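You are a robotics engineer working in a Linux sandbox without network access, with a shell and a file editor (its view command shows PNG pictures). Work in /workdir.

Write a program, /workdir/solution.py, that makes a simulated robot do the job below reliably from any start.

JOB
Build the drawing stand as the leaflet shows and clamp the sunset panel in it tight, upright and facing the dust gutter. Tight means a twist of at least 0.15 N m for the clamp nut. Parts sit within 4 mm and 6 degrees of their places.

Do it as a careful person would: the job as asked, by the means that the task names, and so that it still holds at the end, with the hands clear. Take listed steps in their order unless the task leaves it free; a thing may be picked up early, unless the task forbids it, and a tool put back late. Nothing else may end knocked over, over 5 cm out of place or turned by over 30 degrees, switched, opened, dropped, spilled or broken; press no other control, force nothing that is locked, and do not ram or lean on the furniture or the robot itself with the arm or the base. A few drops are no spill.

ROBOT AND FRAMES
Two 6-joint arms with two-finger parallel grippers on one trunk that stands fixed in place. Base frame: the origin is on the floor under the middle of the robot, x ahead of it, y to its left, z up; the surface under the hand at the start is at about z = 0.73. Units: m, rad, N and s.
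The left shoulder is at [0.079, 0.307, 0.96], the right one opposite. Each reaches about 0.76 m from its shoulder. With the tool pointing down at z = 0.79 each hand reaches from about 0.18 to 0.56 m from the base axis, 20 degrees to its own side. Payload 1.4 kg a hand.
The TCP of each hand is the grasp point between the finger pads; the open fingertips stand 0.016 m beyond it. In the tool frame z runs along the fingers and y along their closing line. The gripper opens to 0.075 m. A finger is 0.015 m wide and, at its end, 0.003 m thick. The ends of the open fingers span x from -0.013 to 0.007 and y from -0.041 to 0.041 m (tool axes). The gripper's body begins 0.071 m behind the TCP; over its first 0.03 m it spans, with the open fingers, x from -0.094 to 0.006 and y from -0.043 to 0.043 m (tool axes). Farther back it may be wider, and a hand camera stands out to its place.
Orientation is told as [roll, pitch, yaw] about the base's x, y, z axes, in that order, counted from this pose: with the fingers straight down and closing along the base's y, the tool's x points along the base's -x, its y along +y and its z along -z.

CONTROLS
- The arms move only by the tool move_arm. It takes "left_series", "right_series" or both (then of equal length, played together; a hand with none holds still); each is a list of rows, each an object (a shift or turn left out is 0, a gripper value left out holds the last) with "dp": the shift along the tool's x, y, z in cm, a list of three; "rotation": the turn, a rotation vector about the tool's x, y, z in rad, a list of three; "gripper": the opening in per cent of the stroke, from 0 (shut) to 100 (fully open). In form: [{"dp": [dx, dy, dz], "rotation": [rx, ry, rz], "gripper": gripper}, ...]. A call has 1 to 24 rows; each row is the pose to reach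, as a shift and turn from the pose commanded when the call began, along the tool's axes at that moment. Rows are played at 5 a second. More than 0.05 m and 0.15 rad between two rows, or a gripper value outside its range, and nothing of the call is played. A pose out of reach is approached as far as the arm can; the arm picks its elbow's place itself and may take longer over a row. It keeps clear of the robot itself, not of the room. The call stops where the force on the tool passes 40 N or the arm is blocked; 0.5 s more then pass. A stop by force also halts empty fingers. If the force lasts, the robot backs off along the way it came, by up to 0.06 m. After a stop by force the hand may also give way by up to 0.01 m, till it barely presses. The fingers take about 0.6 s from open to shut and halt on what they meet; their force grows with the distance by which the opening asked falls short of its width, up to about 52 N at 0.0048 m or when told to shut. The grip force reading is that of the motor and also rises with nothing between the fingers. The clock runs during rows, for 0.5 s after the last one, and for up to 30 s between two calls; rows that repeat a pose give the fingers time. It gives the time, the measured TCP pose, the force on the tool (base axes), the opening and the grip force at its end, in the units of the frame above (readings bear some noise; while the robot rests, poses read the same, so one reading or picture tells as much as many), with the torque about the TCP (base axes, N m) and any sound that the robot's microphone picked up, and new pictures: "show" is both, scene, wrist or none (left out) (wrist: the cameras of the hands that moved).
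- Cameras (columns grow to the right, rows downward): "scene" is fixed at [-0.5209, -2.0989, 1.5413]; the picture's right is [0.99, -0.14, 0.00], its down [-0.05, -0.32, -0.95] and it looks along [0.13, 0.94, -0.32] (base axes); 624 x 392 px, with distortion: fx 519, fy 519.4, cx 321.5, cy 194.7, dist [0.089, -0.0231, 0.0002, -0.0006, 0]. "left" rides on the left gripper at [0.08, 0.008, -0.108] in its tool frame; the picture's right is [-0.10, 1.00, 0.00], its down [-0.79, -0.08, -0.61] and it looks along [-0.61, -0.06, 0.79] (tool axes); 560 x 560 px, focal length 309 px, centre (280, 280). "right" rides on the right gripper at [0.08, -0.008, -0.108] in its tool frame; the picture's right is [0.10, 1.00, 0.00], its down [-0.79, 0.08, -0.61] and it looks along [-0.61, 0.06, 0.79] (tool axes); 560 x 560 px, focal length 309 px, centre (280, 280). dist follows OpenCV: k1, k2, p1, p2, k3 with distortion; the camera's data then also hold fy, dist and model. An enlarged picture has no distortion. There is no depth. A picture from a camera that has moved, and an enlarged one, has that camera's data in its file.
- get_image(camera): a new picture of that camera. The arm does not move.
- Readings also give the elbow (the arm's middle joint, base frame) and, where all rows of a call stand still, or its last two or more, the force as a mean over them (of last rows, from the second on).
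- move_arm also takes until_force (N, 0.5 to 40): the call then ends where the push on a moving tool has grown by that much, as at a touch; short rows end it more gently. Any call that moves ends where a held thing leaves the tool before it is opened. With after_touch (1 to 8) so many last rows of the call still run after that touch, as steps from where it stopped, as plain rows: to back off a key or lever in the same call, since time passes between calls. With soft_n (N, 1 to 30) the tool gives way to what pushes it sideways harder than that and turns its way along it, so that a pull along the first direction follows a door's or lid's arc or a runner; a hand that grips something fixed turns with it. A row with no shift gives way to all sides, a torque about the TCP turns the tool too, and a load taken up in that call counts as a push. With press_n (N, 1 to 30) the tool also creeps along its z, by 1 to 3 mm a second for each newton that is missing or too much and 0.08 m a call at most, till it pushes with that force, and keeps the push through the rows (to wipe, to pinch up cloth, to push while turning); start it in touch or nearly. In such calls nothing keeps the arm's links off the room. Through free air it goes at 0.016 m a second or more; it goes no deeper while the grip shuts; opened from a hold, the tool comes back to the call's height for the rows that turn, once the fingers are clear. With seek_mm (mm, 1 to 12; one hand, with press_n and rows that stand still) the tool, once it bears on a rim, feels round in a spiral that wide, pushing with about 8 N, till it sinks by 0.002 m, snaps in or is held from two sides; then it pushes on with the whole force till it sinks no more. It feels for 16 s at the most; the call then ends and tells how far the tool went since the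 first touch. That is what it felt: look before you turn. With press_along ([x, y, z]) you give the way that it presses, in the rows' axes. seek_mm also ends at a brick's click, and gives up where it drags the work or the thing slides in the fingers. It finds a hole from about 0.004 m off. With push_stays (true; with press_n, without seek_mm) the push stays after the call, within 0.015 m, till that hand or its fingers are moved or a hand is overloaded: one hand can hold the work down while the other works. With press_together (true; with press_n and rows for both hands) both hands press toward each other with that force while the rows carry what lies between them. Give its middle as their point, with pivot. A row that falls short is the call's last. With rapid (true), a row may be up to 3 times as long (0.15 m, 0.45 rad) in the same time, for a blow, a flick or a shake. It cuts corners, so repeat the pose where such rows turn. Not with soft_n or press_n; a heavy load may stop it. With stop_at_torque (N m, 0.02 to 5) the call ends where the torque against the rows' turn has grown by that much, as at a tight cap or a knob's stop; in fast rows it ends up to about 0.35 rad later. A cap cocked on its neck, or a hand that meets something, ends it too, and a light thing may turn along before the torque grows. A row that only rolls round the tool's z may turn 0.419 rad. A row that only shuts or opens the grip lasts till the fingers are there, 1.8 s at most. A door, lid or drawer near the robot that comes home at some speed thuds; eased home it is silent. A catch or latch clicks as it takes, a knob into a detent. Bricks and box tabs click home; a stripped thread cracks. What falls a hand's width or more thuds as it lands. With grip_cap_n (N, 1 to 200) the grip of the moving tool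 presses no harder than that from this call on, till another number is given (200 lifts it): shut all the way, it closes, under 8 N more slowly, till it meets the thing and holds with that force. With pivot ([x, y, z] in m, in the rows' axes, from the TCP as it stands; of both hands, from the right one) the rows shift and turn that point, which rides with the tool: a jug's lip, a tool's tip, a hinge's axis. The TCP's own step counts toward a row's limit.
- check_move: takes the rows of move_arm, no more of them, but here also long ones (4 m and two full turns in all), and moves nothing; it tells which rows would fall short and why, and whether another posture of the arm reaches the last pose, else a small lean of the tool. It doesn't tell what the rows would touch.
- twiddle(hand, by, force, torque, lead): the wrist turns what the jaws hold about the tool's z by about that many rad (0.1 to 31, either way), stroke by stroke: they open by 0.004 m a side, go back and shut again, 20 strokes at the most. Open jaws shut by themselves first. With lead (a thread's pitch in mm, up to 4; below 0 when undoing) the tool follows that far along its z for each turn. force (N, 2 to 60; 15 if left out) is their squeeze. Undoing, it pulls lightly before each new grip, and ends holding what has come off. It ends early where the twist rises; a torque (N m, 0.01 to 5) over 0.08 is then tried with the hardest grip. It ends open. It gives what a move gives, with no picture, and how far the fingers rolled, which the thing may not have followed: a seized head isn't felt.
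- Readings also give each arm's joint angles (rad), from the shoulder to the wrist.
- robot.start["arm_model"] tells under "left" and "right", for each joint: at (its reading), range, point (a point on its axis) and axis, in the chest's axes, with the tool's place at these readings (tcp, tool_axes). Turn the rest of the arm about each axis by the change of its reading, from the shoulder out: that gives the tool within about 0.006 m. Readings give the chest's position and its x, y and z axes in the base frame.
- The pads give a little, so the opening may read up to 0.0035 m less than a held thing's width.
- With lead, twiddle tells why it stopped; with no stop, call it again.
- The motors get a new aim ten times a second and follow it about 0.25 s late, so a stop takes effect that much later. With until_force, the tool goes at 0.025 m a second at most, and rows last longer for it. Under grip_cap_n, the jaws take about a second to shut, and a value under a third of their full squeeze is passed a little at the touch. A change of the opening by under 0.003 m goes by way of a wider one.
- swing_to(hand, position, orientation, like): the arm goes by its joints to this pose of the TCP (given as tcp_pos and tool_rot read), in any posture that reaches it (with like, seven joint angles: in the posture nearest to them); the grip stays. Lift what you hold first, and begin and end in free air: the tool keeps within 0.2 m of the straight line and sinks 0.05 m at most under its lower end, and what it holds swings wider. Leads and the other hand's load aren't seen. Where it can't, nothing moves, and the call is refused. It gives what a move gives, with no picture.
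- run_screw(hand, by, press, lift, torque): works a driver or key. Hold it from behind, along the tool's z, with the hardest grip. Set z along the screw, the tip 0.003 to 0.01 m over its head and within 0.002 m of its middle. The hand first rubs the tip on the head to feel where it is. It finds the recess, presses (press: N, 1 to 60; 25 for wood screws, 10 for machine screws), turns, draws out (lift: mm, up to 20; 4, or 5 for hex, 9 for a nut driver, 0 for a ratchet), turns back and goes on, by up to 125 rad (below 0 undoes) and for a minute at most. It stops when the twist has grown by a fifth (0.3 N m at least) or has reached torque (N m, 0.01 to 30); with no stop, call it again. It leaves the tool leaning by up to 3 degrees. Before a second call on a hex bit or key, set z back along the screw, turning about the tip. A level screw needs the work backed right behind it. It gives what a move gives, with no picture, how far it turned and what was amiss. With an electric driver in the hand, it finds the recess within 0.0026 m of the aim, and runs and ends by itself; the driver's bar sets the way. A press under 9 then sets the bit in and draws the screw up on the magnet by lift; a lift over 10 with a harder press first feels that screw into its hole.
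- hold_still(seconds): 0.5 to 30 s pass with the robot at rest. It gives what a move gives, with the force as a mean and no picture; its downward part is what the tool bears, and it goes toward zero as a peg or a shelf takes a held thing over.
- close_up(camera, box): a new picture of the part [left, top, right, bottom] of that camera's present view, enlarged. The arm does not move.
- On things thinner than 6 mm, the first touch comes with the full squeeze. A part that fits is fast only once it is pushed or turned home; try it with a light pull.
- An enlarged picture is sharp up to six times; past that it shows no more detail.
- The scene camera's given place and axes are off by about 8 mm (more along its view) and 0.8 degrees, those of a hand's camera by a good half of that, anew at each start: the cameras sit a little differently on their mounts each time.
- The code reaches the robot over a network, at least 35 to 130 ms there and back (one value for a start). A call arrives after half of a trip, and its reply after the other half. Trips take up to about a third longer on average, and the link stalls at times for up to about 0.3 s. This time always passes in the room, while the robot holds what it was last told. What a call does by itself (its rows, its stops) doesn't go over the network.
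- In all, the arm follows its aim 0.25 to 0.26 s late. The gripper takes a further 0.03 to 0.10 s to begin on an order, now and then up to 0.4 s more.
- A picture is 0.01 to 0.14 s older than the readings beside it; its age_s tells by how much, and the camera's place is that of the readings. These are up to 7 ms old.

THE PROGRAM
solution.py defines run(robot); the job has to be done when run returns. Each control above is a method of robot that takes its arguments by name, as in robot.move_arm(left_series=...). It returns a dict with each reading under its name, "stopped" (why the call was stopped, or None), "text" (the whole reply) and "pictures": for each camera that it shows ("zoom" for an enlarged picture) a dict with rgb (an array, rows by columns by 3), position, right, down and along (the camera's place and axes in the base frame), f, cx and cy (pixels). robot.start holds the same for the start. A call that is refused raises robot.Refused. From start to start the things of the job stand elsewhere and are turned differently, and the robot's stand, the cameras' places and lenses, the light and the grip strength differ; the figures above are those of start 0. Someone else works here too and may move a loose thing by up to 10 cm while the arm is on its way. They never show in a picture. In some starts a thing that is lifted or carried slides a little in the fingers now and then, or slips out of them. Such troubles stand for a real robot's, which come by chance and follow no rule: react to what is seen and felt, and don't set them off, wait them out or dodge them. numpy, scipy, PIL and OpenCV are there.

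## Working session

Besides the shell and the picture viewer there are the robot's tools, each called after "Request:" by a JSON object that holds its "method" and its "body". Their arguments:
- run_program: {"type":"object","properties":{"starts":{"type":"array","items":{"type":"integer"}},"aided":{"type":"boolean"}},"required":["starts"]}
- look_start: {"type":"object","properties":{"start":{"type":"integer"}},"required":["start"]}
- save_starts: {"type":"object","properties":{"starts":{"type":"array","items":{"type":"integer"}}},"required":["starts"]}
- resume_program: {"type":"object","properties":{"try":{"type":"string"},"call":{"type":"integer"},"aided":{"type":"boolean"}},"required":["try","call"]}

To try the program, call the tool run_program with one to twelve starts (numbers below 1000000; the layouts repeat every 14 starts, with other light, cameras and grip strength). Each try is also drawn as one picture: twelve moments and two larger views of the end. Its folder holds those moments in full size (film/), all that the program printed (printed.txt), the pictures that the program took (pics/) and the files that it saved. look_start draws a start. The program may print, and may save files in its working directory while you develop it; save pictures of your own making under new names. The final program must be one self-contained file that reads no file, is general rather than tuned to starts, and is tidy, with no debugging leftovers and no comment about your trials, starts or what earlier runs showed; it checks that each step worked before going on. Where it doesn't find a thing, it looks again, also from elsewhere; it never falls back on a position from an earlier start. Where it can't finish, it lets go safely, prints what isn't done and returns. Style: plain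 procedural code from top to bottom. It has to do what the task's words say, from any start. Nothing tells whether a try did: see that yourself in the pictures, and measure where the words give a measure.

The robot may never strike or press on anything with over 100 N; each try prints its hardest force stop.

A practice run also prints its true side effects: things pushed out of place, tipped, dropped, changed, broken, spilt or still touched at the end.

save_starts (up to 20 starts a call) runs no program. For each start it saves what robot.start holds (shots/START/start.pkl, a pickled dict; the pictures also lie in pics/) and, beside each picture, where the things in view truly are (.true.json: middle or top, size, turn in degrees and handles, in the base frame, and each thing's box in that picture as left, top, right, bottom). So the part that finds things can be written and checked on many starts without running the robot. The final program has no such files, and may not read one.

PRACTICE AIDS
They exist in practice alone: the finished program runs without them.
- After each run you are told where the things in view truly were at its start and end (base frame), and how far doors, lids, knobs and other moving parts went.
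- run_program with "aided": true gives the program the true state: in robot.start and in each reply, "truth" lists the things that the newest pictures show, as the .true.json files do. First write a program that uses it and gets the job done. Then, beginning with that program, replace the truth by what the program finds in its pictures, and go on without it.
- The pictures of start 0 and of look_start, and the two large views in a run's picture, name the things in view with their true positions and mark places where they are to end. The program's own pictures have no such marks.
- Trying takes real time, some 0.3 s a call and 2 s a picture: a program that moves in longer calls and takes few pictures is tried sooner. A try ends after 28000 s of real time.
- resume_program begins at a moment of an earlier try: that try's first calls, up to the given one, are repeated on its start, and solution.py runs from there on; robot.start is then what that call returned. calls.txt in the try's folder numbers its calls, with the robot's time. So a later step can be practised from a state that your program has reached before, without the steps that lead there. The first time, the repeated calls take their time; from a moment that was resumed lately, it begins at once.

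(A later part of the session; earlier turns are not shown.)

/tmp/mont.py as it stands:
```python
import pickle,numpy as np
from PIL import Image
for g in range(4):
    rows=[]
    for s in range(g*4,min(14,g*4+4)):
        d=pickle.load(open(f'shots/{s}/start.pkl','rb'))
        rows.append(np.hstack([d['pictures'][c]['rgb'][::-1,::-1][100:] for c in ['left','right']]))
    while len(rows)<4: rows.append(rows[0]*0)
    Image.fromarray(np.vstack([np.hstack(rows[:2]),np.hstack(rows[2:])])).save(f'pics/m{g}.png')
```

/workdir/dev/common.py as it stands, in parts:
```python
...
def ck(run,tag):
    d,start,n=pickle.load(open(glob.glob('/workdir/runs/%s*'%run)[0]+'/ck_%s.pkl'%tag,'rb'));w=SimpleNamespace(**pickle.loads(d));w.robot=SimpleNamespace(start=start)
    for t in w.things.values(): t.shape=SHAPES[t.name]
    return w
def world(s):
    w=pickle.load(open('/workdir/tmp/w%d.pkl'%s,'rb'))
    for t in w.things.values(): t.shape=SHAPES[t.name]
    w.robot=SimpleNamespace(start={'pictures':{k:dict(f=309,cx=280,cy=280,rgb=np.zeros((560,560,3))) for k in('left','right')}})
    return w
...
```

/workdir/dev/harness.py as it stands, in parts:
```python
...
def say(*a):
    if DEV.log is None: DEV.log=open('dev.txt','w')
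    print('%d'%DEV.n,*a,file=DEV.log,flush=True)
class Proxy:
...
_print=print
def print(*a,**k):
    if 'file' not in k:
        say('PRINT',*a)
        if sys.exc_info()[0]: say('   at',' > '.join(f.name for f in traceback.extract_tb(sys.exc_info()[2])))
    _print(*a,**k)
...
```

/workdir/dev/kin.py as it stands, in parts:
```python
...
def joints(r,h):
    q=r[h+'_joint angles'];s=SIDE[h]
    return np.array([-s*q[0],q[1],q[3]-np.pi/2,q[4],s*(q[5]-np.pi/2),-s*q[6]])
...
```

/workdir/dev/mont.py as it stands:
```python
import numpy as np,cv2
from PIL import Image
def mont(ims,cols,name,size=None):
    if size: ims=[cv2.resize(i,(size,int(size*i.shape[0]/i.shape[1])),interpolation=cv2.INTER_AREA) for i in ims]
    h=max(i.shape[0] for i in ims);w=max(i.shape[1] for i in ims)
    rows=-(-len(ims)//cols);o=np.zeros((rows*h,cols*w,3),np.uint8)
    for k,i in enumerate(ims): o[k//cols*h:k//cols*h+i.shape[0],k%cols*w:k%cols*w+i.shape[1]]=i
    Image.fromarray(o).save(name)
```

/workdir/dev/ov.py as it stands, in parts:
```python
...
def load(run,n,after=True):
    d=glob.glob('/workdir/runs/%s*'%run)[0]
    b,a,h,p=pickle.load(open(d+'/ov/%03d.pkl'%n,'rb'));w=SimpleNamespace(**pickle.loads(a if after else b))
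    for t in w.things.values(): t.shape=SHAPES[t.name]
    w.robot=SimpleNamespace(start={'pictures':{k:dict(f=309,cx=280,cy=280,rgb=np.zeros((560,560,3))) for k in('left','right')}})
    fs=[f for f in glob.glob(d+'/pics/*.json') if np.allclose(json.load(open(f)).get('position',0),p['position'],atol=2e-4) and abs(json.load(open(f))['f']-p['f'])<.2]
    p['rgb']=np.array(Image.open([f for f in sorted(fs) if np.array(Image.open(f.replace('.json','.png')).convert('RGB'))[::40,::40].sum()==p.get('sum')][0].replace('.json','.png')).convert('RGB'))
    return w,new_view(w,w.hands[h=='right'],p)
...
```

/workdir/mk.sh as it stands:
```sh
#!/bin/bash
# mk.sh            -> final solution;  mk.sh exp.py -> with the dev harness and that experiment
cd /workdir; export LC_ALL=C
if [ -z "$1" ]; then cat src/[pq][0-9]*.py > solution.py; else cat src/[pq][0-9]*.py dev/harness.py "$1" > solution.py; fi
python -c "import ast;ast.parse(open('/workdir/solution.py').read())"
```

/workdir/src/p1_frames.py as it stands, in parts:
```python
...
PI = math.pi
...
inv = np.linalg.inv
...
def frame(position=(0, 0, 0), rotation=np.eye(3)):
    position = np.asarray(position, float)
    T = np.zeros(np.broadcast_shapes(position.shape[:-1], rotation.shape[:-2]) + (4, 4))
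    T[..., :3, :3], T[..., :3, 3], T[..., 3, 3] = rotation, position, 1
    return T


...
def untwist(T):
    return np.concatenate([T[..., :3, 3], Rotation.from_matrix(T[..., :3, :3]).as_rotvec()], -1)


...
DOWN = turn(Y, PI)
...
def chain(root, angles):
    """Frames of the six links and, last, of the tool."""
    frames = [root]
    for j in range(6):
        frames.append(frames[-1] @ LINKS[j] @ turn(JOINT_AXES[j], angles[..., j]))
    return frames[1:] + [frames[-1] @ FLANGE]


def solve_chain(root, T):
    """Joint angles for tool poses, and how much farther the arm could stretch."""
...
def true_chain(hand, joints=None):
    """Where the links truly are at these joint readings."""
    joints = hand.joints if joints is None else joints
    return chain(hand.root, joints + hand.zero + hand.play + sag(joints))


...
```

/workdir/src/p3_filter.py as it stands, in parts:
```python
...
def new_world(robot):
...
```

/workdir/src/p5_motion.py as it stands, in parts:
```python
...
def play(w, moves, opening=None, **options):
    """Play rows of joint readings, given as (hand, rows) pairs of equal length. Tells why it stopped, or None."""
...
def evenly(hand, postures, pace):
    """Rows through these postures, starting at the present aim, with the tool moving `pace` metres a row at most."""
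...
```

```bash
cd /workdir/dev; cat > x.py <<'E'
from t_abs import *
import re
np.set_printoptions(precision=3)
w=ck('031_start16',485);R=w.hands[1]
print(untwist(inv(R.shoulder)@R.root),R.zero)
P=frame((.4,-.3,.97))@DOWN;q=solve_chain(R.shoulder,P)[0];d=(true_chain(R,q)[6]-P)[:3,3];print('ref err',d*1e3)
for l in open('../runs/035_start16/dev.txt'):
    if ' aim ' in l:
        a,b=[np.array(x.split(),float) for x in re.findall(r'\[([^\],]*)\]',l)[:2]];q=a-b
        T=frame([0,0,.003]-d)@true_chain(R,q)[6];p,s=solve_chain(R.shoulder,T)
        print(q,'lag4 %.3f'%b[3],p,'%.4f'%s,(T-chain(R.shoulder,q)[6])[:3,3]*1e3)
E
OMP_NUM_THREADS=1 python x.py
```

```text
[ 0.012 -0.001 -0.002  0.009 -0.024  0.   ] [0.006 0.01  0.012 0.093 0.016 0.018]
ref err [-13.151   4.883   2.667]
[-0.219  1.308 -0.811  1.113  1.001  1.295] lag4 -0.013 [-0.21   1.571 -1.331  1.478  1.026  1.308] -0.0078 [12.032  3.591  1.873]
[-0.218  1.268 -0.872  1.218  1.001  1.294] lag4 -0.018 [-0.21   1.505 -1.331  1.55   1.026  1.305] -0.0116 [12.284  3.051  1.852]
[-0.218  1.255 -0.861  1.295  0.998  1.3  ] lag4 0.005 [-0.21   1.498 -1.331  1.633  1.022  1.309] -0.0110 [12.654  2.802  2.775]
[-0.218  1.245 -0.836  1.309  0.997  1.301] lag4 0.091 [-0.21   1.5   -1.331  1.66   1.021  1.309] -0.0095 [12.767  2.736  3.149]
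[-0.216  1.243 -0.831  1.194  0.997  1.298] lag4 0.006 [-0.208  1.5   -1.331  1.547  1.022  1.309] -0.0090 [12.103  3.028  1.776]
[-0.348  1.25  -0.849  1.207  0.993  1.294] lag4 -0.007 [-0.333  1.5   -1.331  1.541  1.021  1.316] -0.0094 [13.333  4.961  1.301]
[-0.349  1.249 -0.85   1.321  0.992  1.302] lag4 0.079 [-0.334  1.499 -1.331  1.656  1.021  1.321] -0.0097 [13.93   4.553  2.689]
[-0.345  0.806 -0.862  1.213  0.998  1.299] lag4 -0.013 [-0.337  1.069 -1.331  1.525  1.025  1.322] -0.0063 [12.596  1.4   -4.065]
[-0.346  0.801 -0.846  1.373  0.997  1.303] lag4 0.027 [-0.338  1.072 -1.331  1.696  1.025  1.321] -0.0056 [12.563  1.288 -1.635]
[-0.347  0.797 -0.493  1.397  0.993  1.306] lag4 0.003 [-0.336  0.946 -0.742  1.605  1.021  1.319] 0.0222 [13.443  2.008  3.1  ]
[-0.346  0.798 -0.846  1.361  0.506  1.302] lag4 0.039 [-0.338  1.069 -1.331  1.686  0.535  1.32 ] -0.0057 [ 6.448  5.854 -4.583]
[-0.346  0.802 -0.855  1.376  0.988  0.507] lag4 0.024 [-0.338  1.069 -1.331  1.694  1.016  0.526] -0.0061 [10.076  2.811  0.879]
[-0.346  0.805 -0.853  1.357  0.002  0.006] lag4 0.043 [-0.338  1.073 -1.331  1.679  0.035  0.024] -0.0062 [ 2.906  9.628 -5.547]
[-0.346  0.799 -1.     1.306 -0.002  0.004] lag4 0.094 [-0.339  0.998 -1.331  1.551  0.031  0.024] -0.0130 [  3.565   9.038 -10.955]
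[-0.343  0.808 -1.095  1.254 -0.006  0.005] lag4 0.146 [-0.337  0.961 -1.331  1.451  0.026  0.026] -0.0160 [  4.546   8.416 -14.553]
[-0.345  0.797 -1.057  0.55  -0.002 -0.002] lag4 0.150 [-0.34   0.969 -1.331  0.77   0.025  0.027] -0.0148 [ 15.276   4.246 -29.973]
[-0.343  0.742 -1.043  0.494 -0.003 -0.002] lag4 0.206 [-0.339  0.923 -1.331  0.719  0.023  0.028] -0.0135 [ 17.436   2.745 -31.037]
```

```bash
cd /workdir/dev; cat > x.py <<'E'
from t_abs import *
np.set_printoptions(precision=3)
for s in (0,15,16,17,22):
    st=pickle.load(open('../shots/%d/start.pkl'%s,'rb'));w=new_world(SimpleNamespace(start=st))
    for h in w.hands:
        j=np.array(st[h.name+'_joint angles'])[[0,1,3,4,5,6]]-[0,0,PI/2,0,PI/2,0]
        m=st['arm_model'][h.name]
        print(s,h.name[0],j-h.joints, np.array(m['joints'][0]['point']) if 'joints' in m else list(m.keys()),st['chest position'])
print(m)
E
OMP_NUM_THREADS=1 python x.py; cut -c1-330 ../runs/034_start16/dev.txt | head -30
```

```text
0 l [-0.753  0.001  0.    -0.    -0.    -0.741] ['at', 'range', 'point', 'axis', 'slides', 'tcp', 'tool_axes'] [-0.0001, 0.0001, 0.96]
0 r [-0.     0.    -0.    -0.     0.014 -0.   ] ['at', 'range', 'point', 'axis', 'slides', 'tcp', 'tool_axes'] [-0.0001, 0.0001, 0.96]
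15 l [ 1.156  0.     0.    -0.001 -0.001  1.148] ['at', 'range', 'point', 'axis', 'slides', 'tcp', 'tool_axes'] [-0.0, 0.0001, 0.9599]
15 r [ 0.001  0.001 -0.001  0.001 -0.01  -0.001] ['at', 'range', 'point', 'axis', 'slides', 'tcp', 'tool_axes'] [-0.0, 0.0001, 0.9599]
16 l [ 1.049  0.001 -0.001  0.001  0.001  1.041] ['at', 'range', 'point', 'axis', 'slides', 'tcp', 'tool_axes'] [0.0001, 0.0002, 0.9599]
16 r [-0.     0.     0.     0.001  0.017  0.001] ['at', 'range', 'point', 'axis', 'slides', 'tcp', 'tool_axes'] [0.0001, 0.0002, 0.9599]
17 l [ 1.092  0.     0.    -0.     0.     1.086] ['at', 'range', 'point', 'axis', 'slides', 'tcp', 'tool_axes'] [-0.0001, 0.0001, 0.9599]
17 r [ 0.     0.001 -0.001  0.     0.014 -0.   ] ['at', 'range', 'point', 'axis', 'slides', 'tcp', 'tool_axes'] [-0.0001, 0.0001, 0.9599]
22 l [ 0.902  0.001 -0.     0.001 -0.     0.896] ['at', 'range', 'point', 'axis', 'slides', 'tcp', 'tool_axes'] [0.0, -0.0001, 0.9602]
22 r [ 0.     0.001 -0.002  0.     0.006  0.002] ['at', 'range', 'point', 'axis', 'slides', 'tcp', 'tool_axes'] [0.0, -0.0001, 0.9602]
{'at': [0.52063, 0.24941, 0.0, 1.40045, 1.48772, 1.57394, 0.51609], 'range': [[-2.58309, 3.01942], [-1.53589, 2.05949], [0.0, 0.0], [0.03491, 3.05433], [-1.53589, 1.53589], [0.03491, 3.10669], [-2.05949, 2.05949]], 'point': [[0.06, -0.3, -0.0409], [0.0773, -0.29, 0.0], [0.0773, -0.29, 0.0], [0.1339, -0.2576, 0.2558], [0.3498, -0.1338, 0.2963], [0.3844, -0.114, 0.2225], [0.3503, -0.1337, 0.187]], 'axis': [[0.0, 0.0, 1.0], [-0.4975, 0.8675, 0.0], [0.0, 0.0, 0.0], [-0.4975, 0.8675, 0.0], [-0.4975, 0.8675, 0.0], [-0.8675, -0.4975, -0.0041], [0.0052, -0.0006, -1.0]], 'slides': [False, False, False, False, False, False, False], 'tcp': [0.307, -0.1339, 0.0558], 'tool_axes': [[-1.0, -0.0046, -0.0051], [-0.0046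, 1.0, -0.0007], [0.0052, -0.0006, -1.0]]}
496 [-0.212, 1.393, -0.976, 1.284, 1.009, 1.324] every row is in reach
497 [-0.221, 1.399, -1.023, 1.34, 1.006, 1.306] every row is in reach
498 [-0.221, 1.3, -1.023, 1.34, 1.006, 1.306] every row is in reach
499 [-0.221, 1.2, -0.7, 1.34, 1.006, 1.306] every row is in reach
500 [-0.221, 1.2, -0.7, 1.5, 1.006, 1.306] every row is in reach
501 [-0.221, 1.399, -1.15, 1.1, 1.006, 1.306] every row is in reach
502  mv r3 p[ 583.7 -235.3  815.8] F[ 5.1 -2.4 -3.4] M[-0.01, -0.04, -0.15] w5.4 g56   
502 aim [-0.192  1.393 -0.908  1.184  1.016  1.359] is [-0.191  1.389 -0.888  1.166  0.997  1.362]
503  mv r3 p[ 583.5 -245.7  834.7] F[-5.   2.1 -0.7] M[-0.1, -0.01, -0.05] w5.4 g55   
503 aim [-0.211  1.394 -0.979  1.286  1.011  1.323] is [-0.211  1.374 -0.936  1.251  0.991  1.331]
504  mv r3 p[ 589.  -249.1  836.9] F[-5.8  3.1 -1.7] M[-0.12, -0.23, -0.05] w5.4 g56   
504 aim [-0.215  1.397 -1.001  1.315  1.01   1.314] is [-0.214  1.383 -0.969  1.242  0.987  1.325]
505  mv r3 p[ 592.3 -252.   840.7] F[-6.5  4.1 -1.3] M[-0.15, -0.37, -0.04] w5.4 g56   
505 aim [-0.22   1.401 -1.026  1.344  1.009  1.305] is [-0.218  1.381 -0.983  1.234  0.986  1.317]
506  mv r3 p[ 595.3 -255.2  844.6] F[-7.5  3.8 -0.7] M[-0.2, -0.48, -0.02] w5.4 g56   
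506 aim [-0.225  1.407 -1.054  1.374  1.007  1.296] is [-0.223  1.384 -1.006  1.236  0.986  1.306]
507  mv r3 p[ 599.  -258.6  848.3] F[-6.6  3.5 -1.4] M[-0.22, -0.62, -0.02] w5.4 g57   
507 aim [-0.23   1.415 -1.086  1.407  1.006  1.287] is [-0.228  1.377 -1.01   1.217  0.985  1.299]
507 time_s: 946.1
left_tcp_pos: [0.2782, 0.3802, 1.07]
left_tool_rot: [0.0, -0.476, 0.356]
left_force: [-0.7, -1.6, -0.6]
left_mean force: [-0.13, -0.13, -0.37]
left_moment: [0.01, 0.0, 0.02]
left_grip_width: 0.075
left_gripper_force: 0.0
left_joint angles: [-0.351, -0.356, 0.0, 1.775, 1.244, 1.573, 0.003]
left_elbow: [-0.008, 0.275, 1.2069]
right_tcp_pos: [0.599, -0.2586, 0.8483]
right_tool_rot: [0.365, 0.937, -1.347]
```

```bash
cd /workdir/dev; cat > x.py <<'E'
from common import *
np.set_printoptions(precision=3)
for s in range(14):
    w=world(s);print(s,*[(h.zero,(h.root-h.shoulder)[:3,3]) for h in w.hands])
E
OMP_NUM_THREADS=1 python x.py; cat > e4.py <<'E'
def experiment(robot):
    np.set_printoptions(precision=3)
    w=new_world(Proxy(robot))
    def go(q):
        rows=[evenly(h,[np.array([.2*h.side,*q,0,0])],.03) for h in w.hands];n=max(map(len,rows))+2
        s=play(w,[(h,r+[r[-1]]*(n-len(r))) for h,r in zip(w.hands,rows)])
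        for h in w.hands: say('aim',h.name,np.array(q),'is',h.joints[1:4],w.reading[h.name+'_force'],w.reading[h.name+'_moment'],bool(s))
    go([0,0,1.2])
    for j3 in (.1,-.3,-.55,-.7,-.8,-.9):
        go([.1,j3,1.2]);go([.1,j3,1.52])
    for j3 in (-.7,-.8,-.9,-1.,-1.1): go([.5,j3,.6])
E
cd ..; ./mk.sh dev/e4.py
```

```text
0 (array([-0.002,  0.011, -0.007, -0.03 ,  0.003,  0.021]), array([-0.008,  0.002,  0.001])) (array([ 0.001,  0.011, -0.008, -0.008, -0.002,  0.014]), array([-0.004, -0.001,  0.003]))
1 (array([-0.007,  0.005, -0.023, -0.03 ,  0.035,  0.036]), array([-0.01 , -0.004,  0.002])) (array([ 0.004,  0.013, -0.017, -0.044, -0.005,  0.061]), array([-0.013, -0.004,  0.004]))
2 (array([-0.013,  0.011, -0.006, -0.035,  0.039, -0.008]), array([-0.009,  0.002,  0.   ])) (array([-0.007,  0.022,  0.004,  0.085,  0.016,  0.011]), array([ 0.021, -0.001,  0.003]))
3 (array([ 0.003,  0.009, -0.014,  0.031, -0.016, -0.014]), array([0.006, 0.002, 0.002])) (array([ 0.006,  0.004, -0.008, -0.017, -0.008, -0.025]), array([-0.003, -0.001,  0.004]))
4 (array([-0.004,  0.008, -0.004,  0.033,  0.02 , -0.028]), array([ 0.007,  0.001, -0.001])) (array([ 0.014,  0.015, -0.011, -0.002, -0.039,  0.019]), array([-0.003,  0.   ,  0.005]))
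5 (array([ 0.006,  0.005, -0.002,  0.034, -0.019, -0.014]), array([0.008, 0.003, 0.   ])) (array([ 0.008,  0.013, -0.013,  0.013, -0.036,  0.041]), array([0.001, 0.001, 0.003]))
6 (array([ 0.01 ,  0.01 , -0.007,  0.066, -0.005, -0.018]), array([ 0.012, -0.   ,  0.001])) (array([-0.009,  0.009,  0.005,  0.013,  0.036, -0.051]), array([ 0.005, -0.002,  0.006]))
7 (array([ 0.   ,  0.023, -0.013, -0.032, -0.001,  0.017]), array([-0.011,  0.002,  0.004])) (array([ 0.007,  0.011, -0.006,  0.028, -0.009, -0.001]), array([ 0.006, -0.001,  0.003]))
8 (array([ 0.003,  0.   , -0.001,  0.033,  0.008, -0.018]), array([0.007, 0.   , 0.001])) (array([ 0.003,  0.017, -0.008, -0.007, -0.013,  0.021]), array([-0.002, -0.001,  0.003]))
9 (array([-0.001,  0.005, -0.004, -0.046, -0.003,  0.039]), array([-0.011,  0.   ,  0.002])) (array([-0.001,  0.013, -0.   ,  0.033, -0.002,  0.031]), array([ 0.009, -0.001,  0.003]))
10 (array([-0.004,  0.007, -0.004,  0.008,  0.024, -0.025]), array([0.001, 0.   , 0.001])) (array([-0.003,  0.026, -0.021, -0.064, -0.011,  0.066]), array([-0.021,  0.   ,  0.007]))
11 (array([-0.016,  0.013,  0.003,  0.033,  0.007,  0.06 ]), array([0.013, 0.005, 0.002])) (array([-0.008,  0.018, -0.011, -0.009,  0.025, -0.027]), array([-0.003, -0.   ,  0.004]))
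12 (array([ 0.005,  0.004,  0.009, -0.02 , -0.025,  0.066]), array([-0.002,  0.002,  0.002])) (array([-0.011,  0.014,  0.005,  0.041,  0.019,  0.065]), array([ 0.01 , -0.002,  0.   ]))
13 (array([-0.004,  0.002,  0.006,  0.042,  0.019,  0.   ]), array([0.013, 0.001, 0.002])) (array([-0.004,  0.013, -0.012,  0.053, -0.005,  0.019]), array([0.009, 0.001, 0.003]))
```

Request:
{"method": "run_program", "body": {"starts": [2,6,13,10,9,1,16,0]}}

```text
start 2: the program ran to its end; ended at 35 s after 18 calls; force stops 0; side effects: none; picture: runs/037_start2/film.png
truly, at the start (base frame, m): stand base middle [0.433, 0.075, 0.761], turned 81.0 degrees; stand post middle [0.419, -0.185, 0.748], turned 180.0 degrees; stand post middle [0.475, -0.185, 0.748], turned 180.0 degrees; head rail middle [0.613, -0.32, 0.761], turned -30.0 degrees; grooved ledge middle [0.604, 0.166, 0.751], turned -70.0 degrees; dust gutter middle [0.547, 0.378, 0.749], turned -25.0 degrees; sunset panel middle [0.611, -0.135, 0.829], turned -90.0 degrees; panel clamp middle [0.38, 0.276, 0.746], turned 112.0 degrees; clamp nut middle [0.339, -0.134, 0.737], turned 119.0 degrees; drawing board middle [0.634, 0.065, 0.734], turned -90.0 degrees; slotted block middle [0.609, -0.135, 0.753], turned -90.0 degrees
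truly, at the end (base frame, m): stand base middle [0.433, 0.075, 0.761], turned 81.0 degrees; stand post middle [0.419, -0.185, 0.748], turned 180.0 degrees; stand post middle [0.475, -0.185, 0.748], turned 180.0 degrees; head rail middle [0.613, -0.32, 0.761], turned -30.0 degrees; grooved ledge middle [0.604, 0.166, 0.751], turned -70.0 degrees; dust gutter middle [0.547, 0.378, 0.749], turned -25.0 degrees; sunset panel middle [0.611, -0.135, 0.829], turned -90.0 degrees; panel clamp middle [0.38, 0.276, 0.746], turned 112.0 degrees; clamp nut middle [0.339, -0.134, 0.737], turned 119.0 degrees

start 6: the program ran to its end; ended at 36 s after 18 calls; force stops 0; side effects: none; picture: runs/037_start6/film.png
truly, at the start (base frame, m): stand base middle [0.344, -0.092, 0.76], turned 6.0 degrees; stand post middle [0.379, -0.329, 0.748], turned 177.0 degrees; stand post middle [0.435, -0.332, 0.748], turned 177.0 degrees; head rail middle [0.491, -0.335, 0.762], turned -93.0 degrees; grooved ledge middle [0.547, -0.016, 0.751], turned -78.0 degrees; dust gutter middle [0.31, 0.127, 0.744], turned -121.0 degrees; sunset panel middle [0.573, -0.29, 0.829], turned -93.0 degrees; panel clamp middle [0.495, 0.254, 0.75], turned 20.0 degrees; clamp nut middle [0.648, -0.433, 0.746], turned 121.0 degrees; drawing board middle [0.607, -0.091, 0.734], turned -93.0 degrees
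truly, at the end (base frame, m): stand base middle [0.344, -0.092, 0.76], turned 6.0 degrees; stand post middle [0.379, -0.329, 0.748], turned 177.0 degrees; stand post middle [0.435, -0.332, 0.748], turned 177.0 degrees; head rail middle [0.491, -0.335, 0.762], turned -93.0 degrees; grooved ledge middle [0.547, -0.016, 0.751], turned -78.0 degrees; dust gutter middle [0.31, 0.127, 0.744], turned -121.0 degrees; sunset panel middle [0.573, -0.29, 0.829], turned -93.0 degrees; panel clamp middle [0.495, 0.254, 0.75], turned 20.0 degrees

start 13: the program ran to its end; ended at 36 s after 18 calls; force stops 0; side effects: none; picture: runs/037_start13/film.png
truly, at the start (base frame, m): stand base middle [0.525, 0.053, 0.761], turned 3.0 degrees; stand post middle [0.483, -0.192, 0.748], turned -179.0 degrees; stand post middle [0.539, -0.191, 0.748], turned -179.0 degrees; head rail middle [0.604, -0.332, 0.761], turned -81.0 degrees; grooved ledge middle [0.346, 0.259, 0.742], turned -126.0 degrees; dust gutter middle [0.484, 0.337, 0.749], turned 105.0 degrees; sunset panel middle [0.674, -0.138, 0.829], turned -89.0 degrees; panel clamp middle [0.673, 0.201, 0.75], turned 101.0 degrees; clamp nut middle [0.334, -0.026, 0.737], turned -49.0 degrees; slotted block middle [0.672, -0.138, 0.753], turned -89.0 degrees
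truly, at the end (base frame, m): stand base middle [0.525, 0.053, 0.761], turned 3.0 degrees; stand post middle [0.483, -0.192, 0.748], turned -179.0 degrees; stand post middle [0.539, -0.191, 0.748], turned -179.0 degrees; head rail middle [0.604, -0.332, 0.761], turned -81.0 degrees; grooved ledge middle [0.346, 0.259, 0.742], turned -126.0 degrees; dust gutter middle [0.484, 0.337, 0.749], turned 105.0 degrees; sunset panel middle [0.674, -0.138, 0.829], turned -89.0 degrees; panel clamp middle [0.673, 0.201, 0.75], turned 101.0 degrees; clamp nut middle [0.334, -0.026, 0.737], turned -49.0 degrees

start 10: the program ran to its end; ended at 36 s after 18 calls; force stops 0; side effects: none; picture: runs/037_start10/film.png
truly, at the start (base frame, m): stand base middle [0.432, 0.056, 0.761], turned 174.0 degrees; stand post middle [0.467, -0.175, 0.748], turned -180.0 degrees; stand post middle [0.523, -0.175, 0.748], turned -180.0 degrees; head rail middle [0.652, -0.335, 0.759], turned -46.0 degrees; grooved ledge middle [0.426, 0.393, 0.75], turned -130.0 degrees; dust gutter middle [0.545, 0.335, 0.749], turned -90.0 degrees; sunset panel middle [0.659, -0.125, 0.829], turned -90.0 degrees; panel clamp middle [0.672, 0.154, 0.75], turned 159.0 degrees; clamp nut middle [0.387, -0.079, 0.737], turned -166.0 degrees; drawing board middle [0.682, 0.075, 0.734], turned -90.0 degrees
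truly, at the end (base frame, m): stand base middle [0.432, 0.056, 0.761], turned 174.0 degrees; stand post middle [0.467, -0.175, 0.748], turned -180.0 degrees; stand post middle [0.523, -0.175, 0.748], turned -180.0 degrees; head rail middle [0.652, -0.335, 0.759], turned -46.0 degrees; grooved ledge middle [0.426, 0.393, 0.75], turned -130.0 degrees; dust gutter middle [0.545, 0.335, 0.749], turned -90.0 degrees; sunset panel middle [0.659, -0.125, 0.829], turned -90.0 degrees; panel clamp middle [0.672, 0.154, 0.75], turned 159.0 degrees; clamp nut middle [0.387, -0.079, 0.737], turned -166.0 degrees

start 9: the program ran to its end; ended at 35 s after 18 calls; force stops 0; side effects: none; picture: runs/037_start9/film.png
truly, at the start (base frame, m): stand base middle [0.418, 0.059, 0.76], turned -176.0 degrees; stand post middle [0.462, -0.186, 0.748], turned 180.0 degrees; stand post middle [0.518, -0.187, 0.748], turned 180.0 degrees; head rail middle [0.629, -0.323, 0.761], turned 36.0 degrees; grooved ledge middle [0.417, 0.252, 0.749], turned 53.0 degrees; dust gutter middle [0.556, 0.278, 0.749], turned 107.0 degrees; sunset panel middle [0.654, -0.137, 0.829], turned -90.0 degrees; panel clamp middle [0.463, 0.398, 0.75], turned 138.0 degrees; clamp nut middle [0.499, -0.304, 0.746], turned 127.0 degrees; drawing board middle [0.677, 0.063, 0.734], turned -90.0 degrees
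truly, at the end (base frame, m): stand base middle [0.418, 0.059, 0.76], turned -176.0 degrees; stand post middle [0.462, -0.186, 0.748], turned 180.0 degrees; stand post middle [0.518, -0.187, 0.748], turned 180.0 degrees; head rail middle [0.629, -0.323, 0.761], turned 36.0 degrees; grooved ledge middle [0.417, 0.252, 0.749], turned 53.0 degrees; dust gutter middle [0.556, 0.278, 0.749], turned 107.0 degrees; sunset panel middle [0.654, -0.137, 0.829], turned -90.0 degrees; panel clamp middle [0.463, 0.398, 0.75], turned 138.0 degrees; clamp nut middle [0.499, -0.304, 0.746], turned 127.0 degrees

start 1: the program ran to its end; ended at 36 s after 18 calls; force stops 0; side effects: none; picture: runs/037_start1/film.png
truly, at the start (base frame, m): stand base middle [0.349, 0.023, 0.759], turned -19.0 degrees; stand post middle [0.417, -0.225, 0.748], turned -180.0 degrees; stand post middle [0.473, -0.225, 0.748], turned -180.0 degrees; head rail middle [0.26, -0.277, 0.753], turned 66.0 degrees; grooved ledge middle [0.457, 0.285, 0.751], turned -70.0 degrees; dust gutter middle [0.324, 0.285, 0.74], turned -67.0 degrees; sunset panel middle [0.609, -0.175, 0.829], turned -90.0 degrees; panel clamp middle [0.568, 0.24, 0.75], turned 57.0 degrees; clamp nut middle [0.622, -0.422, 0.737], turned 62.0 degrees; drawing board middle [0.632, 0.025, 0.734], turned -90.0 degrees; slotted block middle [0.607, -0.175, 0.753], turned -90.0 degrees
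truly, at the end (base frame, m): stand base middle [0.349, 0.023, 0.759], turned -19.0 degrees; stand post middle [0.417, -0.225, 0.748], turned -180.0 degrees; stand post middle [0.473, -0.225, 0.748], turned -180.0 degrees; head rail middle [0.26, -0.277, 0.753], turned 66.0 degrees; grooved ledge middle [0.457, 0.285, 0.751], turned -70.0 degrees; dust gutter middle [0.324, 0.285, 0.74], turned -67.0 degrees; sunset panel middle [0.609, -0.175, 0.829], turned -90.0 degrees; panel clamp middle [0.568, 0.24, 0.75], turned 57.0 degrees; clamp nut middle [0.622, -0.422, 0.737], turned 62.0 degrees

start 16: the program ran to its end; ended at 35 s after 18 calls; force stops 0; side effects: none; picture: runs/037_start16/film.png
truly, at the start (base frame, m): stand base middle [0.433, 0.075, 0.761], turned 81.0 degrees; stand post middle [0.419, -0.185, 0.748], turned 180.0 degrees; stand post middle [0.475, -0.185, 0.748], turned 180.0 degrees; head rail middle [0.613, -0.32, 0.761], turned -30.0 degrees; grooved ledge middle [0.604, 0.166, 0.751], turned -70.0 degrees; dust gutter middle [0.547, 0.378, 0.749], turned -25.0 degrees; sunset panel middle [0.611, -0.135, 0.829], turned -90.0 degrees; panel clamp middle [0.38, 0.277, 0.746], turned 112.0 degrees; clamp nut middle [0.339, -0.134, 0.737], turned 119.0 degrees; drawing board middle [0.634, 0.065, 0.734], turned -90.0 degrees
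truly, at the end (base frame, m): stand base middle [0.433, 0.075, 0.761], turned 81.0 degrees; stand post middle [0.419, -0.185, 0.748], turned 180.0 degrees; stand post middle [0.475, -0.185, 0.748], turned 180.0 degrees; head rail middle [0.613, -0.32, 0.761], turned -30.0 degrees; grooved ledge middle [0.604, 0.166, 0.751], turned -70.0 degrees; dust gutter middle [0.547, 0.378, 0.749], turned -25.0 degrees; sunset panel middle [0.611, -0.135, 0.829], turned -90.0 degrees; panel clamp middle [0.38, 0.277, 0.746], turned 112.0 degrees; clamp nut middle [0.339, -0.134, 0.737], turned 119.0 degrees

start 0: the program ran to its end; ended at 36 s after 18 calls; force stops 0; side effects: none; picture: runs/037_start0/film.png
truly, at the start (base frame, m): stand base middle [0.411, 0.019, 0.759], turned -160.0 degrees; stand post middle [0.467, -0.275, 0.748], turned -180.0 degrees; stand post middle [0.523, -0.275, 0.748], turned -180.0 degrees; head rail middle [0.579, -0.275, 0.762], turned -90.0 degrees; grooved ledge middle [0.409, 0.205, 0.749], turned -175.0 degrees; dust gutter middle [0.545, 0.235, 0.749], turned -90.0 degrees; sunset panel middle [0.659, -0.225, 0.829], turned -90.0 degrees; panel clamp middle [0.672, 0.112, 0.75], turned 14.0 degrees; clamp nut middle [0.592, -0.465, 0.737], turned 171.0 degrees; press nut middle [0.485, 0.4, 0.737], turned -90.0 degrees; press nut middle [0.485, 0.47, 0.737], turned -90.0 degrees; rammer middle [0.552, 0.435, 0.756], turned -90.0 degrees; rammer middle [0.552, 0.383, 0.756], turned -90.0 degrees; rammer middle [0.552, 0.487, 0.756], turned -90.0 degrees; rammer holder middle [0.575, 0.435, 0.74], turned -90.0 degrees; rammer middle [0.598, 0.409, 0.756], turned -90.0 degrees
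truly, at the end (base frame, m): stand base middle [0.411, 0.019, 0.759], turned -160.0 degrees; stand post middle [0.467, -0.275, 0.748], turned -180.0 degrees; stand post middle [0.523, -0.275, 0.748], turned -180.0 degrees; head rail middle [0.579, -0.275, 0.762], turned -90.0 degrees; grooved ledge middle [0.409, 0.205, 0.749], turned -175.0 degrees; dust gutter middle [0.545, 0.235, 0.749], turned -90.0 degrees; sunset panel middle [0.659, -0.225, 0.829], turned -90.0 degrees; panel clamp middle [0.672, 0.112, 0.75], turned 14.0 degrees; clamp nut middle [0.592, -0.465, 0.737], turned 171.0 degrees
```

```bash
cd /workdir/dev; cat > x.py <<'E'
from common import *
import re
np.set_printoptions(precision=3,linewidth=220)
for s in (2,6,13,10,9,1,16,0):
    w=world(s) if s<14 else ck('031_start16',485)
    for h in w.hands:
        D=[[np.array(x.split(),float) for x in re.findall(r'\[([^\],]*)\]',l)[:2]]+['True' in l] for l in open('../runs/037_start%d/dev.txt'%s) if ' aim '+h.name in l]
        print(s,h.name[0],h.zero[1:4],'j4',np.array([d[1][2] for d in D[2:13:2]]),'j3',np.array([d[1][1] for d in D[13:]]),sum(d[2] for d in D))
E
OMP_NUM_THREADS=1 python x.py
```

```text
2 l [ 0.011 -0.006 -0.035] j4 [1.515 1.522 1.514 1.524 1.494 1.523] j3 [-0.704 -0.79  -0.909 -0.995 -1.078] 0
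2 r [0.022 0.004 0.085] j4 [1.49  1.484 1.482 1.482 1.484 1.483] j3 [-0.702 -0.8   -0.911 -1.033 -1.117] 0
6 l [ 0.01  -0.007  0.066] j4 [1.514 1.515 1.514 1.506 1.513 1.513] j3 [-0.697 -0.789 -0.917 -0.988 -1.062] 0
6 r [0.009 0.005 0.013] j4 [1.519 1.518 1.511 1.515 1.51  1.509] j3 [-0.711 -0.791 -0.894 -0.984 -1.092] 0
13 l [0.002 0.006 0.042] j4 [1.517 1.519 1.51  1.516 1.522 1.52 ] j3 [-0.696 -0.791 -0.91  -0.965 -1.098] 0
13 r [ 0.013 -0.012  0.053] j4 [1.516 1.519 1.522 1.514 1.52  1.508] j3 [-0.673 -0.766 -0.885 -1.019 -1.093] 0
10 l [ 0.007 -0.004  0.008] j4 [1.519 1.519 1.516 1.52  1.519 1.512] j3 [-0.688 -0.796 -0.89  -1.012 -1.076] 0
10 r [ 0.026 -0.021 -0.064] j4 [1.519 1.523 1.511 1.523 1.507 1.522] j3 [-0.696 -0.813 -0.88  -0.999 -1.082] 0
9 l [ 0.005 -0.004 -0.046] j4 [1.521 1.515 1.517 1.516 1.508 1.504] j3 [-0.686 -0.797 -0.898 -1.011 -1.11 ] 0
9 r [ 0.013 -0.     0.033] j4 [1.522 1.519 1.513 1.504 1.518 1.518] j3 [-0.682 -0.785 -0.88  -0.975 -1.091] 0
1 l [ 0.005 -0.023 -0.03 ] j4 [1.51  1.519 1.514 1.519 1.52  1.494] j3 [-0.703 -0.796 -0.896 -1.012 -1.132] 0
1 r [ 0.013 -0.017 -0.044] j4 [1.515 1.523 1.509 1.495 1.517 1.513] j3 [-0.674 -0.791 -0.888 -1.003 -1.055] 0
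16 l [ 0.002  0.007 -0.047] j4 [1.518 1.515 1.521 1.505 1.513 1.506] j3 [-0.699 -0.793 -0.886 -1.012 -1.059] 0
16 r [0.01  0.012 0.093] j4 [1.49  1.484 1.483 1.48  1.482 1.487] j3 [-0.696 -0.792 -0.908 -0.979 -1.102] 0
0 l [ 0.011 -0.007 -0.03 ] j4 [1.519 1.516 1.52  1.523 1.514 1.504] j3 [-0.71  -0.814 -0.915 -1.006 -1.082] 0
0 r [ 0.011 -0.008 -0.008] j4 [1.523 1.511 1.513 1.516 1.513 1.519] j3 [-0.707 -0.81  -0.901 -0.992 -1.112] 0
```

```bash
cd /workdir/dev; cat > e4.py <<'E'
def experiment(robot):
    np.set_printoptions(precision=3)
    w=new_world(Proxy(robot));R=w.hands[1]
    def go(q):
        q=np.array(q);s=play(w,[(R,evenly(R,[q],.02)+[q])]);_print('aim',q,'lag',q-R.joints,w.reading['right_force'],w.reading['right_moment'],bool(s))
    for q in ([-.35,0,0,1.2,0,0],[-.35,.8,-.85,1.2,1,1.3],[-.35,.8,-.85,1.4,1,1.3],[-.35,.8,-.85,1.4,0,0],
      [-.35,.8,-1.,1.4,0,0],[-.35,.8,-1.1,1.4,0,0],[-.35,.8,-1.1,.7,0,0],[-.35,.8,-1.2,.7,0,0]): go(q)
E
cd ..; ./mk.sh dev/e4.py; sed -n 440,500p runs/031_start16/calls.txt | cut -c1-150 | tail -22
```

```text
479 910.1 s move_arm
480 910.3 s get_image
481 910.8 s close_up
482 912.2 s move_arm
483 914.0 s move_arm
484 914.2 s get_image
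485 914.8 s close_up
486 919.4 s move_arm
487 925.2 s move_arm
488 927.0 s move_arm
489 928.6 s move_arm
490 928.7 s get_image
491 930.7 s move_arm
492 930.8 s get_image
493 933.7 s move_arm
494 937.0 s move_arm
495 938.1 s move_arm
496 939.9 s move_arm
497 942.0 s move_arm
498 947.9 s move_arm
499 950.4 s move_arm
500 950.5 s get_image
```

Request:
{"method": "run_program", "body": {"starts": [16]}}

```text
start 16: the program ran to its end; ended at 25 s after 10 calls; force stops 2, the hardest at 40 N; side effects: none; picture: runs/038_start16/film.png
truly, at the start (base frame, m): stand base middle [0.433, 0.075, 0.761], turned 81.0 degrees; stand post middle [0.419, -0.185, 0.748], turned 180.0 degrees; stand post middle [0.475, -0.185, 0.748], turned 180.0 degrees; head rail middle [0.613, -0.32, 0.761], turned -30.0 degrees; grooved ledge middle [0.604, 0.166, 0.751], turned -70.0 degrees; dust gutter middle [0.547, 0.378, 0.749], turned -25.0 degrees; sunset panel middle [0.611, -0.135, 0.829], turned -90.0 degrees; panel clamp middle [0.38, 0.277, 0.746], turned 112.0 degrees; clamp nut middle [0.339, -0.134, 0.737], turned 119.0 degrees; drawing board middle [0.634, 0.065, 0.734], turned -90.0 degrees
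truly, at the end (base frame, m): stand base middle [0.433, 0.075, 0.761], turned 81.0 degrees; stand post middle [0.419, -0.185, 0.748], turned 180.0 degrees; stand post middle [0.475, -0.185, 0.748], turned 180.0 degrees; head rail middle [0.613, -0.32, 0.761], turned -30.0 degrees; grooved ledge middle [0.604, 0.166, 0.751], turned -70.0 degrees; dust gutter middle [0.547, 0.378, 0.749], turned -25.0 degrees; sunset panel middle [0.611, -0.135, 0.829], turned -90.0 degrees; panel clamp middle [0.38, 0.277, 0.746], turned 112.0 degrees; clamp nut middle [0.339, -0.134, 0.737], turned 119.0 degrees; drawing board middle [0.634, 0.065, 0.734], turned -90.0 degrees
aim [-0.35  0.    0.    1.2   0.    0.  ] lag [ 0.001 -0.     0.002 -0.008 -0.     0.005] [0.7, -0.7, 0.9] [0.0, 0.04, 0.01] False
aim [-0.35  0.8  -0.85  1.2   1.    1.3 ] lag [ 0.002 -0.007  0.015 -0.013  0.007  0.016] [-0.9, 0.8, 0.0] [-0.07, -0.02, 0.02] False
aim [-0.35  0.8  -0.85  1.4   1.    1.3 ] lag [ 0.001 -0.008  0.011  0.029  0.005  0.004] [3.2, -0.9, 0.4] [-0.09, -0.19, 0.01] False
aim [-0.35  0.8  -0.85  1.4   0.    0.  ] lag [-0.    -0.013  0.022  0.049 -0.004 -0.008] [1.5, -0.9, 0.3] [-0.07, -0.25, -0.02] False
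aim [-0.35  0.8  -1.    1.4   0.    0.  ] lag [ 0.     0.003  0.     0.086 -0.001 -0.002] [-5.8, 2.2, -4.0] [-0.15, -0.42, 0.02] False
aim [-0.35  0.8  -1.1   1.4   0.    0.  ] lag [-0.002  0.009 -0.013  0.121 -0.001 -0.001] [1.3, -1.5, -0.7] [-0.16, -0.49, 0.0] False
aim [-0.35  0.8  -1.1   0.7   0.    0.  ] lag [-0.001 -0.01  -0.018 -0.548 -0.001  0.002] [4.7, -1.1, 2.9] [-0.03, 0.04, -0.02] True
aim [-0.35  0.8  -1.2   0.7   0.    0.  ] lag [-0.     0.013 -0.131 -0.23  -0.003  0.001] [-0.2, 1.0, -2.6] [0.0, 0.06, -0.02] True
```

```bash
cd /workdir/dev; cat > e4.py <<'E'
def experiment(robot):
    np.set_printoptions(precision=3)
    w=new_world(Proxy(robot));R=w.hands[1]
    def go(q):
        q=np.array(q);s=play(w,[(R,evenly(R,[q],.02)+[q])]);return R.joints[3]+10*bool(s)
    go([-.5,0,0,1.2,0,0])
    for j1 in (-.5,-1.2):
      for j3 in (-.5,-.85):
        out=[]
        for j2 in (.1,.35,.6,.85,1.1):
            go([j1,j2,j3,1.2,-1,0]);out.append(go([j1,j2,j3,1.52,-1,0]))
        _print(j1,j3,np.array(out))
E
cd ..; ./mk.sh dev/e4.py
```

```text
(no output)
```

Request:
{"method": "run_program", "body": {"starts": [16,13,0,10]}}

```text
start 16: the program ran to its end; ended at 104 s after 44 calls; force stops 0; side effects: none; picture: runs/039_start16/film.png
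truly, at the start (base frame, m): stand base middle [0.433, 0.075, 0.761], turned 81.0 degrees; stand post middle [0.419, -0.185, 0.748], turned 180.0 degrees; stand post middle [0.475, -0.185, 0.748], turned 180.0 degrees; head rail middle [0.613, -0.32, 0.761], turned -30.0 degrees; grooved ledge middle [0.604, 0.166, 0.751], turned -70.0 degrees; dust gutter middle [0.547, 0.378, 0.749], turned -25.0 degrees; sunset panel middle [0.611, -0.135, 0.829], turned -90.0 degrees; panel clamp middle [0.38, 0.277, 0.746], turned 112.0 degrees; clamp nut middle [0.339, -0.134, 0.737], turned 119.0 degrees; drawing board middle [0.634, 0.065, 0.734], turned -90.0 degrees
truly, at the end (base frame, m): stand base middle [0.433, 0.075, 0.761], turned 81.0 degrees; stand post middle [0.419, -0.185, 0.748], turned 180.0 degrees; stand post middle [0.475, -0.185, 0.748], turned 180.0 degrees; head rail middle [0.613, -0.32, 0.761], turned -30.0 degrees; grooved ledge middle [0.604, 0.166, 0.751], turned -70.0 degrees; dust gutter middle [0.547, 0.378, 0.749], turned -25.0 degrees; sunset panel middle [0.611, -0.135, 0.829], turned -90.0 degrees; panel clamp middle [0.38, 0.277, 0.746], turned 112.0 degrees; clamp nut middle [0.339, -0.134, 0.737], turned 119.0 degrees; drawing board middle [0.634, 0.065, 0.734], turned -90.0 degrees
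-0.5 -0.5 [1.462 1.436 1.409 1.389 1.371]
-0.5 -0.85 [1.45  1.41  1.363 1.33  1.303]
-1.2 -0.5 [1.408 1.401 1.396 1.392 1.391]
-1.2 -0.85 [1.392 1.377 1.366 1.345 1.333]

start 13: the program ran to its end; ended at 105 s after 44 calls; force stops 0; side effects: none; picture: runs/039_start13/film.png
truly, at the start (base frame, m): stand base middle [0.525, 0.053, 0.761], turned 3.0 degrees; stand post middle [0.483, -0.192, 0.748], turned -179.0 degrees; stand post middle [0.539, -0.191, 0.748], turned -179.0 degrees; head rail middle [0.604, -0.332, 0.761], turned -81.0 degrees; grooved ledge middle [0.346, 0.259, 0.742], turned -126.0 degrees; dust gutter middle [0.484, 0.337, 0.749], turned 105.0 degrees; sunset panel middle [0.674, -0.138, 0.829], turned -89.0 degrees; panel clamp middle [0.673, 0.201, 0.75], turned 101.0 degrees; clamp nut middle [0.334, -0.026, 0.737], turned -49.0 degrees; slotted block middle [0.672, -0.138, 0.753], turned -89.0 degrees
truly, at the end (base frame, m): stand base middle [0.525, 0.053, 0.761], turned 3.0 degrees; stand post middle [0.483, -0.192, 0.748], turned -179.0 degrees; stand post middle [0.539, -0.191, 0.748], turned -179.0 degrees; head rail middle [0.604, -0.332, 0.761], turned -81.0 degrees; grooved ledge middle [0.346, 0.259, 0.742], turned -126.0 degrees; dust gutter middle [0.484, 0.337, 0.749], turned 105.0 degrees; sunset panel middle [0.674, -0.138, 0.829], turned -89.0 degrees; panel clamp middle [0.673, 0.201, 0.75], turned 101.0 degrees; clamp nut middle [0.334, -0.026, 0.737], turned -49.0 degrees
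-0.5 -0.5 [1.493 1.491 1.484 1.476 1.466]
-0.5 -0.85 [1.5   1.482 1.469 1.452 1.432]
-1.2 -0.5 [1.478 1.485 1.487 1.487 1.486]
-1.2 -0.85 [1.476 1.474 1.475 1.473 1.468]

start 0: the program ran to its end; ended at 105 s after 44 calls; force stops 0; side effects: none; picture: runs/039_start0/film.png
truly, at the start (base frame, m): stand base middle [0.411, 0.019, 0.759], turned -160.0 degrees; stand post middle [0.467, -0.275, 0.748], turned -180.0 degrees; stand post middle [0.523, -0.275, 0.748], turned -180.0 degrees; head rail middle [0.579, -0.275, 0.762], turned -90.0 degrees; grooved ledge middle [0.409, 0.205, 0.749], turned -175.0 degrees; dust gutter middle [0.545, 0.235, 0.749], turned -90.0 degrees; sunset panel middle [0.659, -0.225, 0.829], turned -90.0 degrees; panel clamp middle [0.672, 0.112, 0.75], turned 14.0 degrees; clamp nut middle [0.592, -0.465, 0.737], turned 171.0 degrees; press nut middle [0.485, 0.4, 0.737], turned -90.0 degrees; press nut middle [0.485, 0.47, 0.737], turned -90.0 degrees; rammer middle [0.552, 0.435, 0.756], turned -90.0 degrees; rammer middle [0.552, 0.383, 0.756], turned -90.0 degrees; rammer middle [0.552, 0.487, 0.756], turned -90.0 degrees; rammer holder middle [0.575, 0.435, 0.74], turned -90.0 degrees; rammer middle [0.598, 0.409, 0.756], turned -90.0 degrees
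truly, at the end (base frame, m): stand base middle [0.411, 0.019, 0.759], turned -160.0 degrees; stand post middle [0.467, -0.275, 0.748], turned -180.0 degrees; stand post middle [0.523, -0.275, 0.748], turned -180.0 degrees; grooved ledge middle [0.409, 0.205, 0.749], turned -175.0 degrees; dust gutter middle [0.545, 0.235, 0.749], turned -90.0 degrees; sunset panel middle [0.659, -0.225, 0.829], turned -90.0 degrees; clamp nut middle [0.592, -0.465, 0.737], turned 171.0 degrees; press nut middle [0.485, 0.4, 0.737], turned -90.0 degrees; press nut middle [0.485, 0.47, 0.737], turned -90.0 degrees; rammer middle [0.552, 0.435, 0.756], turned -90.0 degrees; rammer middle [0.552, 0.383, 0.756], turned -90.0 degrees; rammer middle [0.552, 0.487, 0.756], turned -90.0 degrees; rammer holder middle [0.575, 0.435, 0.74], turned -90.0 degrees; rammer middle [0.598, 0.409, 0.756], turned -90.0 degrees; rammer middle [0.598, 0.461, 0.756], turned -90.0 degrees; press base middle [0.49, 0.665, 0.797], turned -90.0 degrees
-0.5 -0.5 [1.521 1.527 1.519 1.513 1.529]
-0.5 -0.85 [1.526 1.532 1.522 1.534 1.538]
-1.2 -0.5 [1.518 1.526 1.527 1.522 1.525]
-1.2 -0.85 [1.534 1.521 1.53  1.538 1.532]

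start 10: the program ran to its end; ended at 104 s after 44 calls; force stops 0; side effects: none; picture: runs/039_start10/film.png
truly, at the start (base frame, m): stand base middle [0.432, 0.056, 0.761], turned 174.0 degrees; stand post middle [0.467, -0.175, 0.748], turned -180.0 degrees; stand post middle [0.523, -0.175, 0.748], turned -180.0 degrees; head rail middle [0.652, -0.335, 0.759], turned -46.0 degrees; grooved ledge middle [0.426, 0.393, 0.75], turned -130.0 degrees; dust gutter middle [0.545, 0.335, 0.749], turned -90.0 degrees; sunset panel middle [0.659, -0.125, 0.829], turned -90.0 degrees; panel clamp middle [0.672, 0.154, 0.75], turned 159.0 degrees; clamp nut middle [0.387, -0.079, 0.737], turned -166.0 degrees; drawing board middle [0.682, 0.075, 0.734], turned -90.0 degrees
truly, at the end (base frame, m): stand base middle [0.432, 0.056, 0.761], turned 174.0 degrees; stand post middle [0.467, -0.175, 0.748], turned -180.0 degrees; stand post middle [0.523, -0.175, 0.748], turned -180.0 degrees; head rail middle [0.652, -0.335, 0.759], turned -46.0 degrees; grooved ledge middle [0.426, 0.393, 0.75], turned -130.0 degrees; dust gutter middle [0.545, 0.335, 0.749], turned -90.0 degrees; sunset panel middle [0.659, -0.125, 0.829], turned -90.0 degrees; panel clamp middle [0.672, 0.154, 0.75], turned 159.0 degrees; clamp nut middle [0.387, -0.079, 0.737], turned -166.0 degrees; drawing board middle [0.682, 0.075, 0.734], turned -90.0 degrees
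-0.5 -0.5 [1.515 1.519 1.509 1.525 1.529]
-0.5 -0.85 [1.523 1.523 1.52  1.528 1.528]
-1.2 -0.5 [1.526 1.523 1.532 1.53  1.516]
-1.2 -0.85 [1.53  1.535 1.543 1.534 1.53 ]
```

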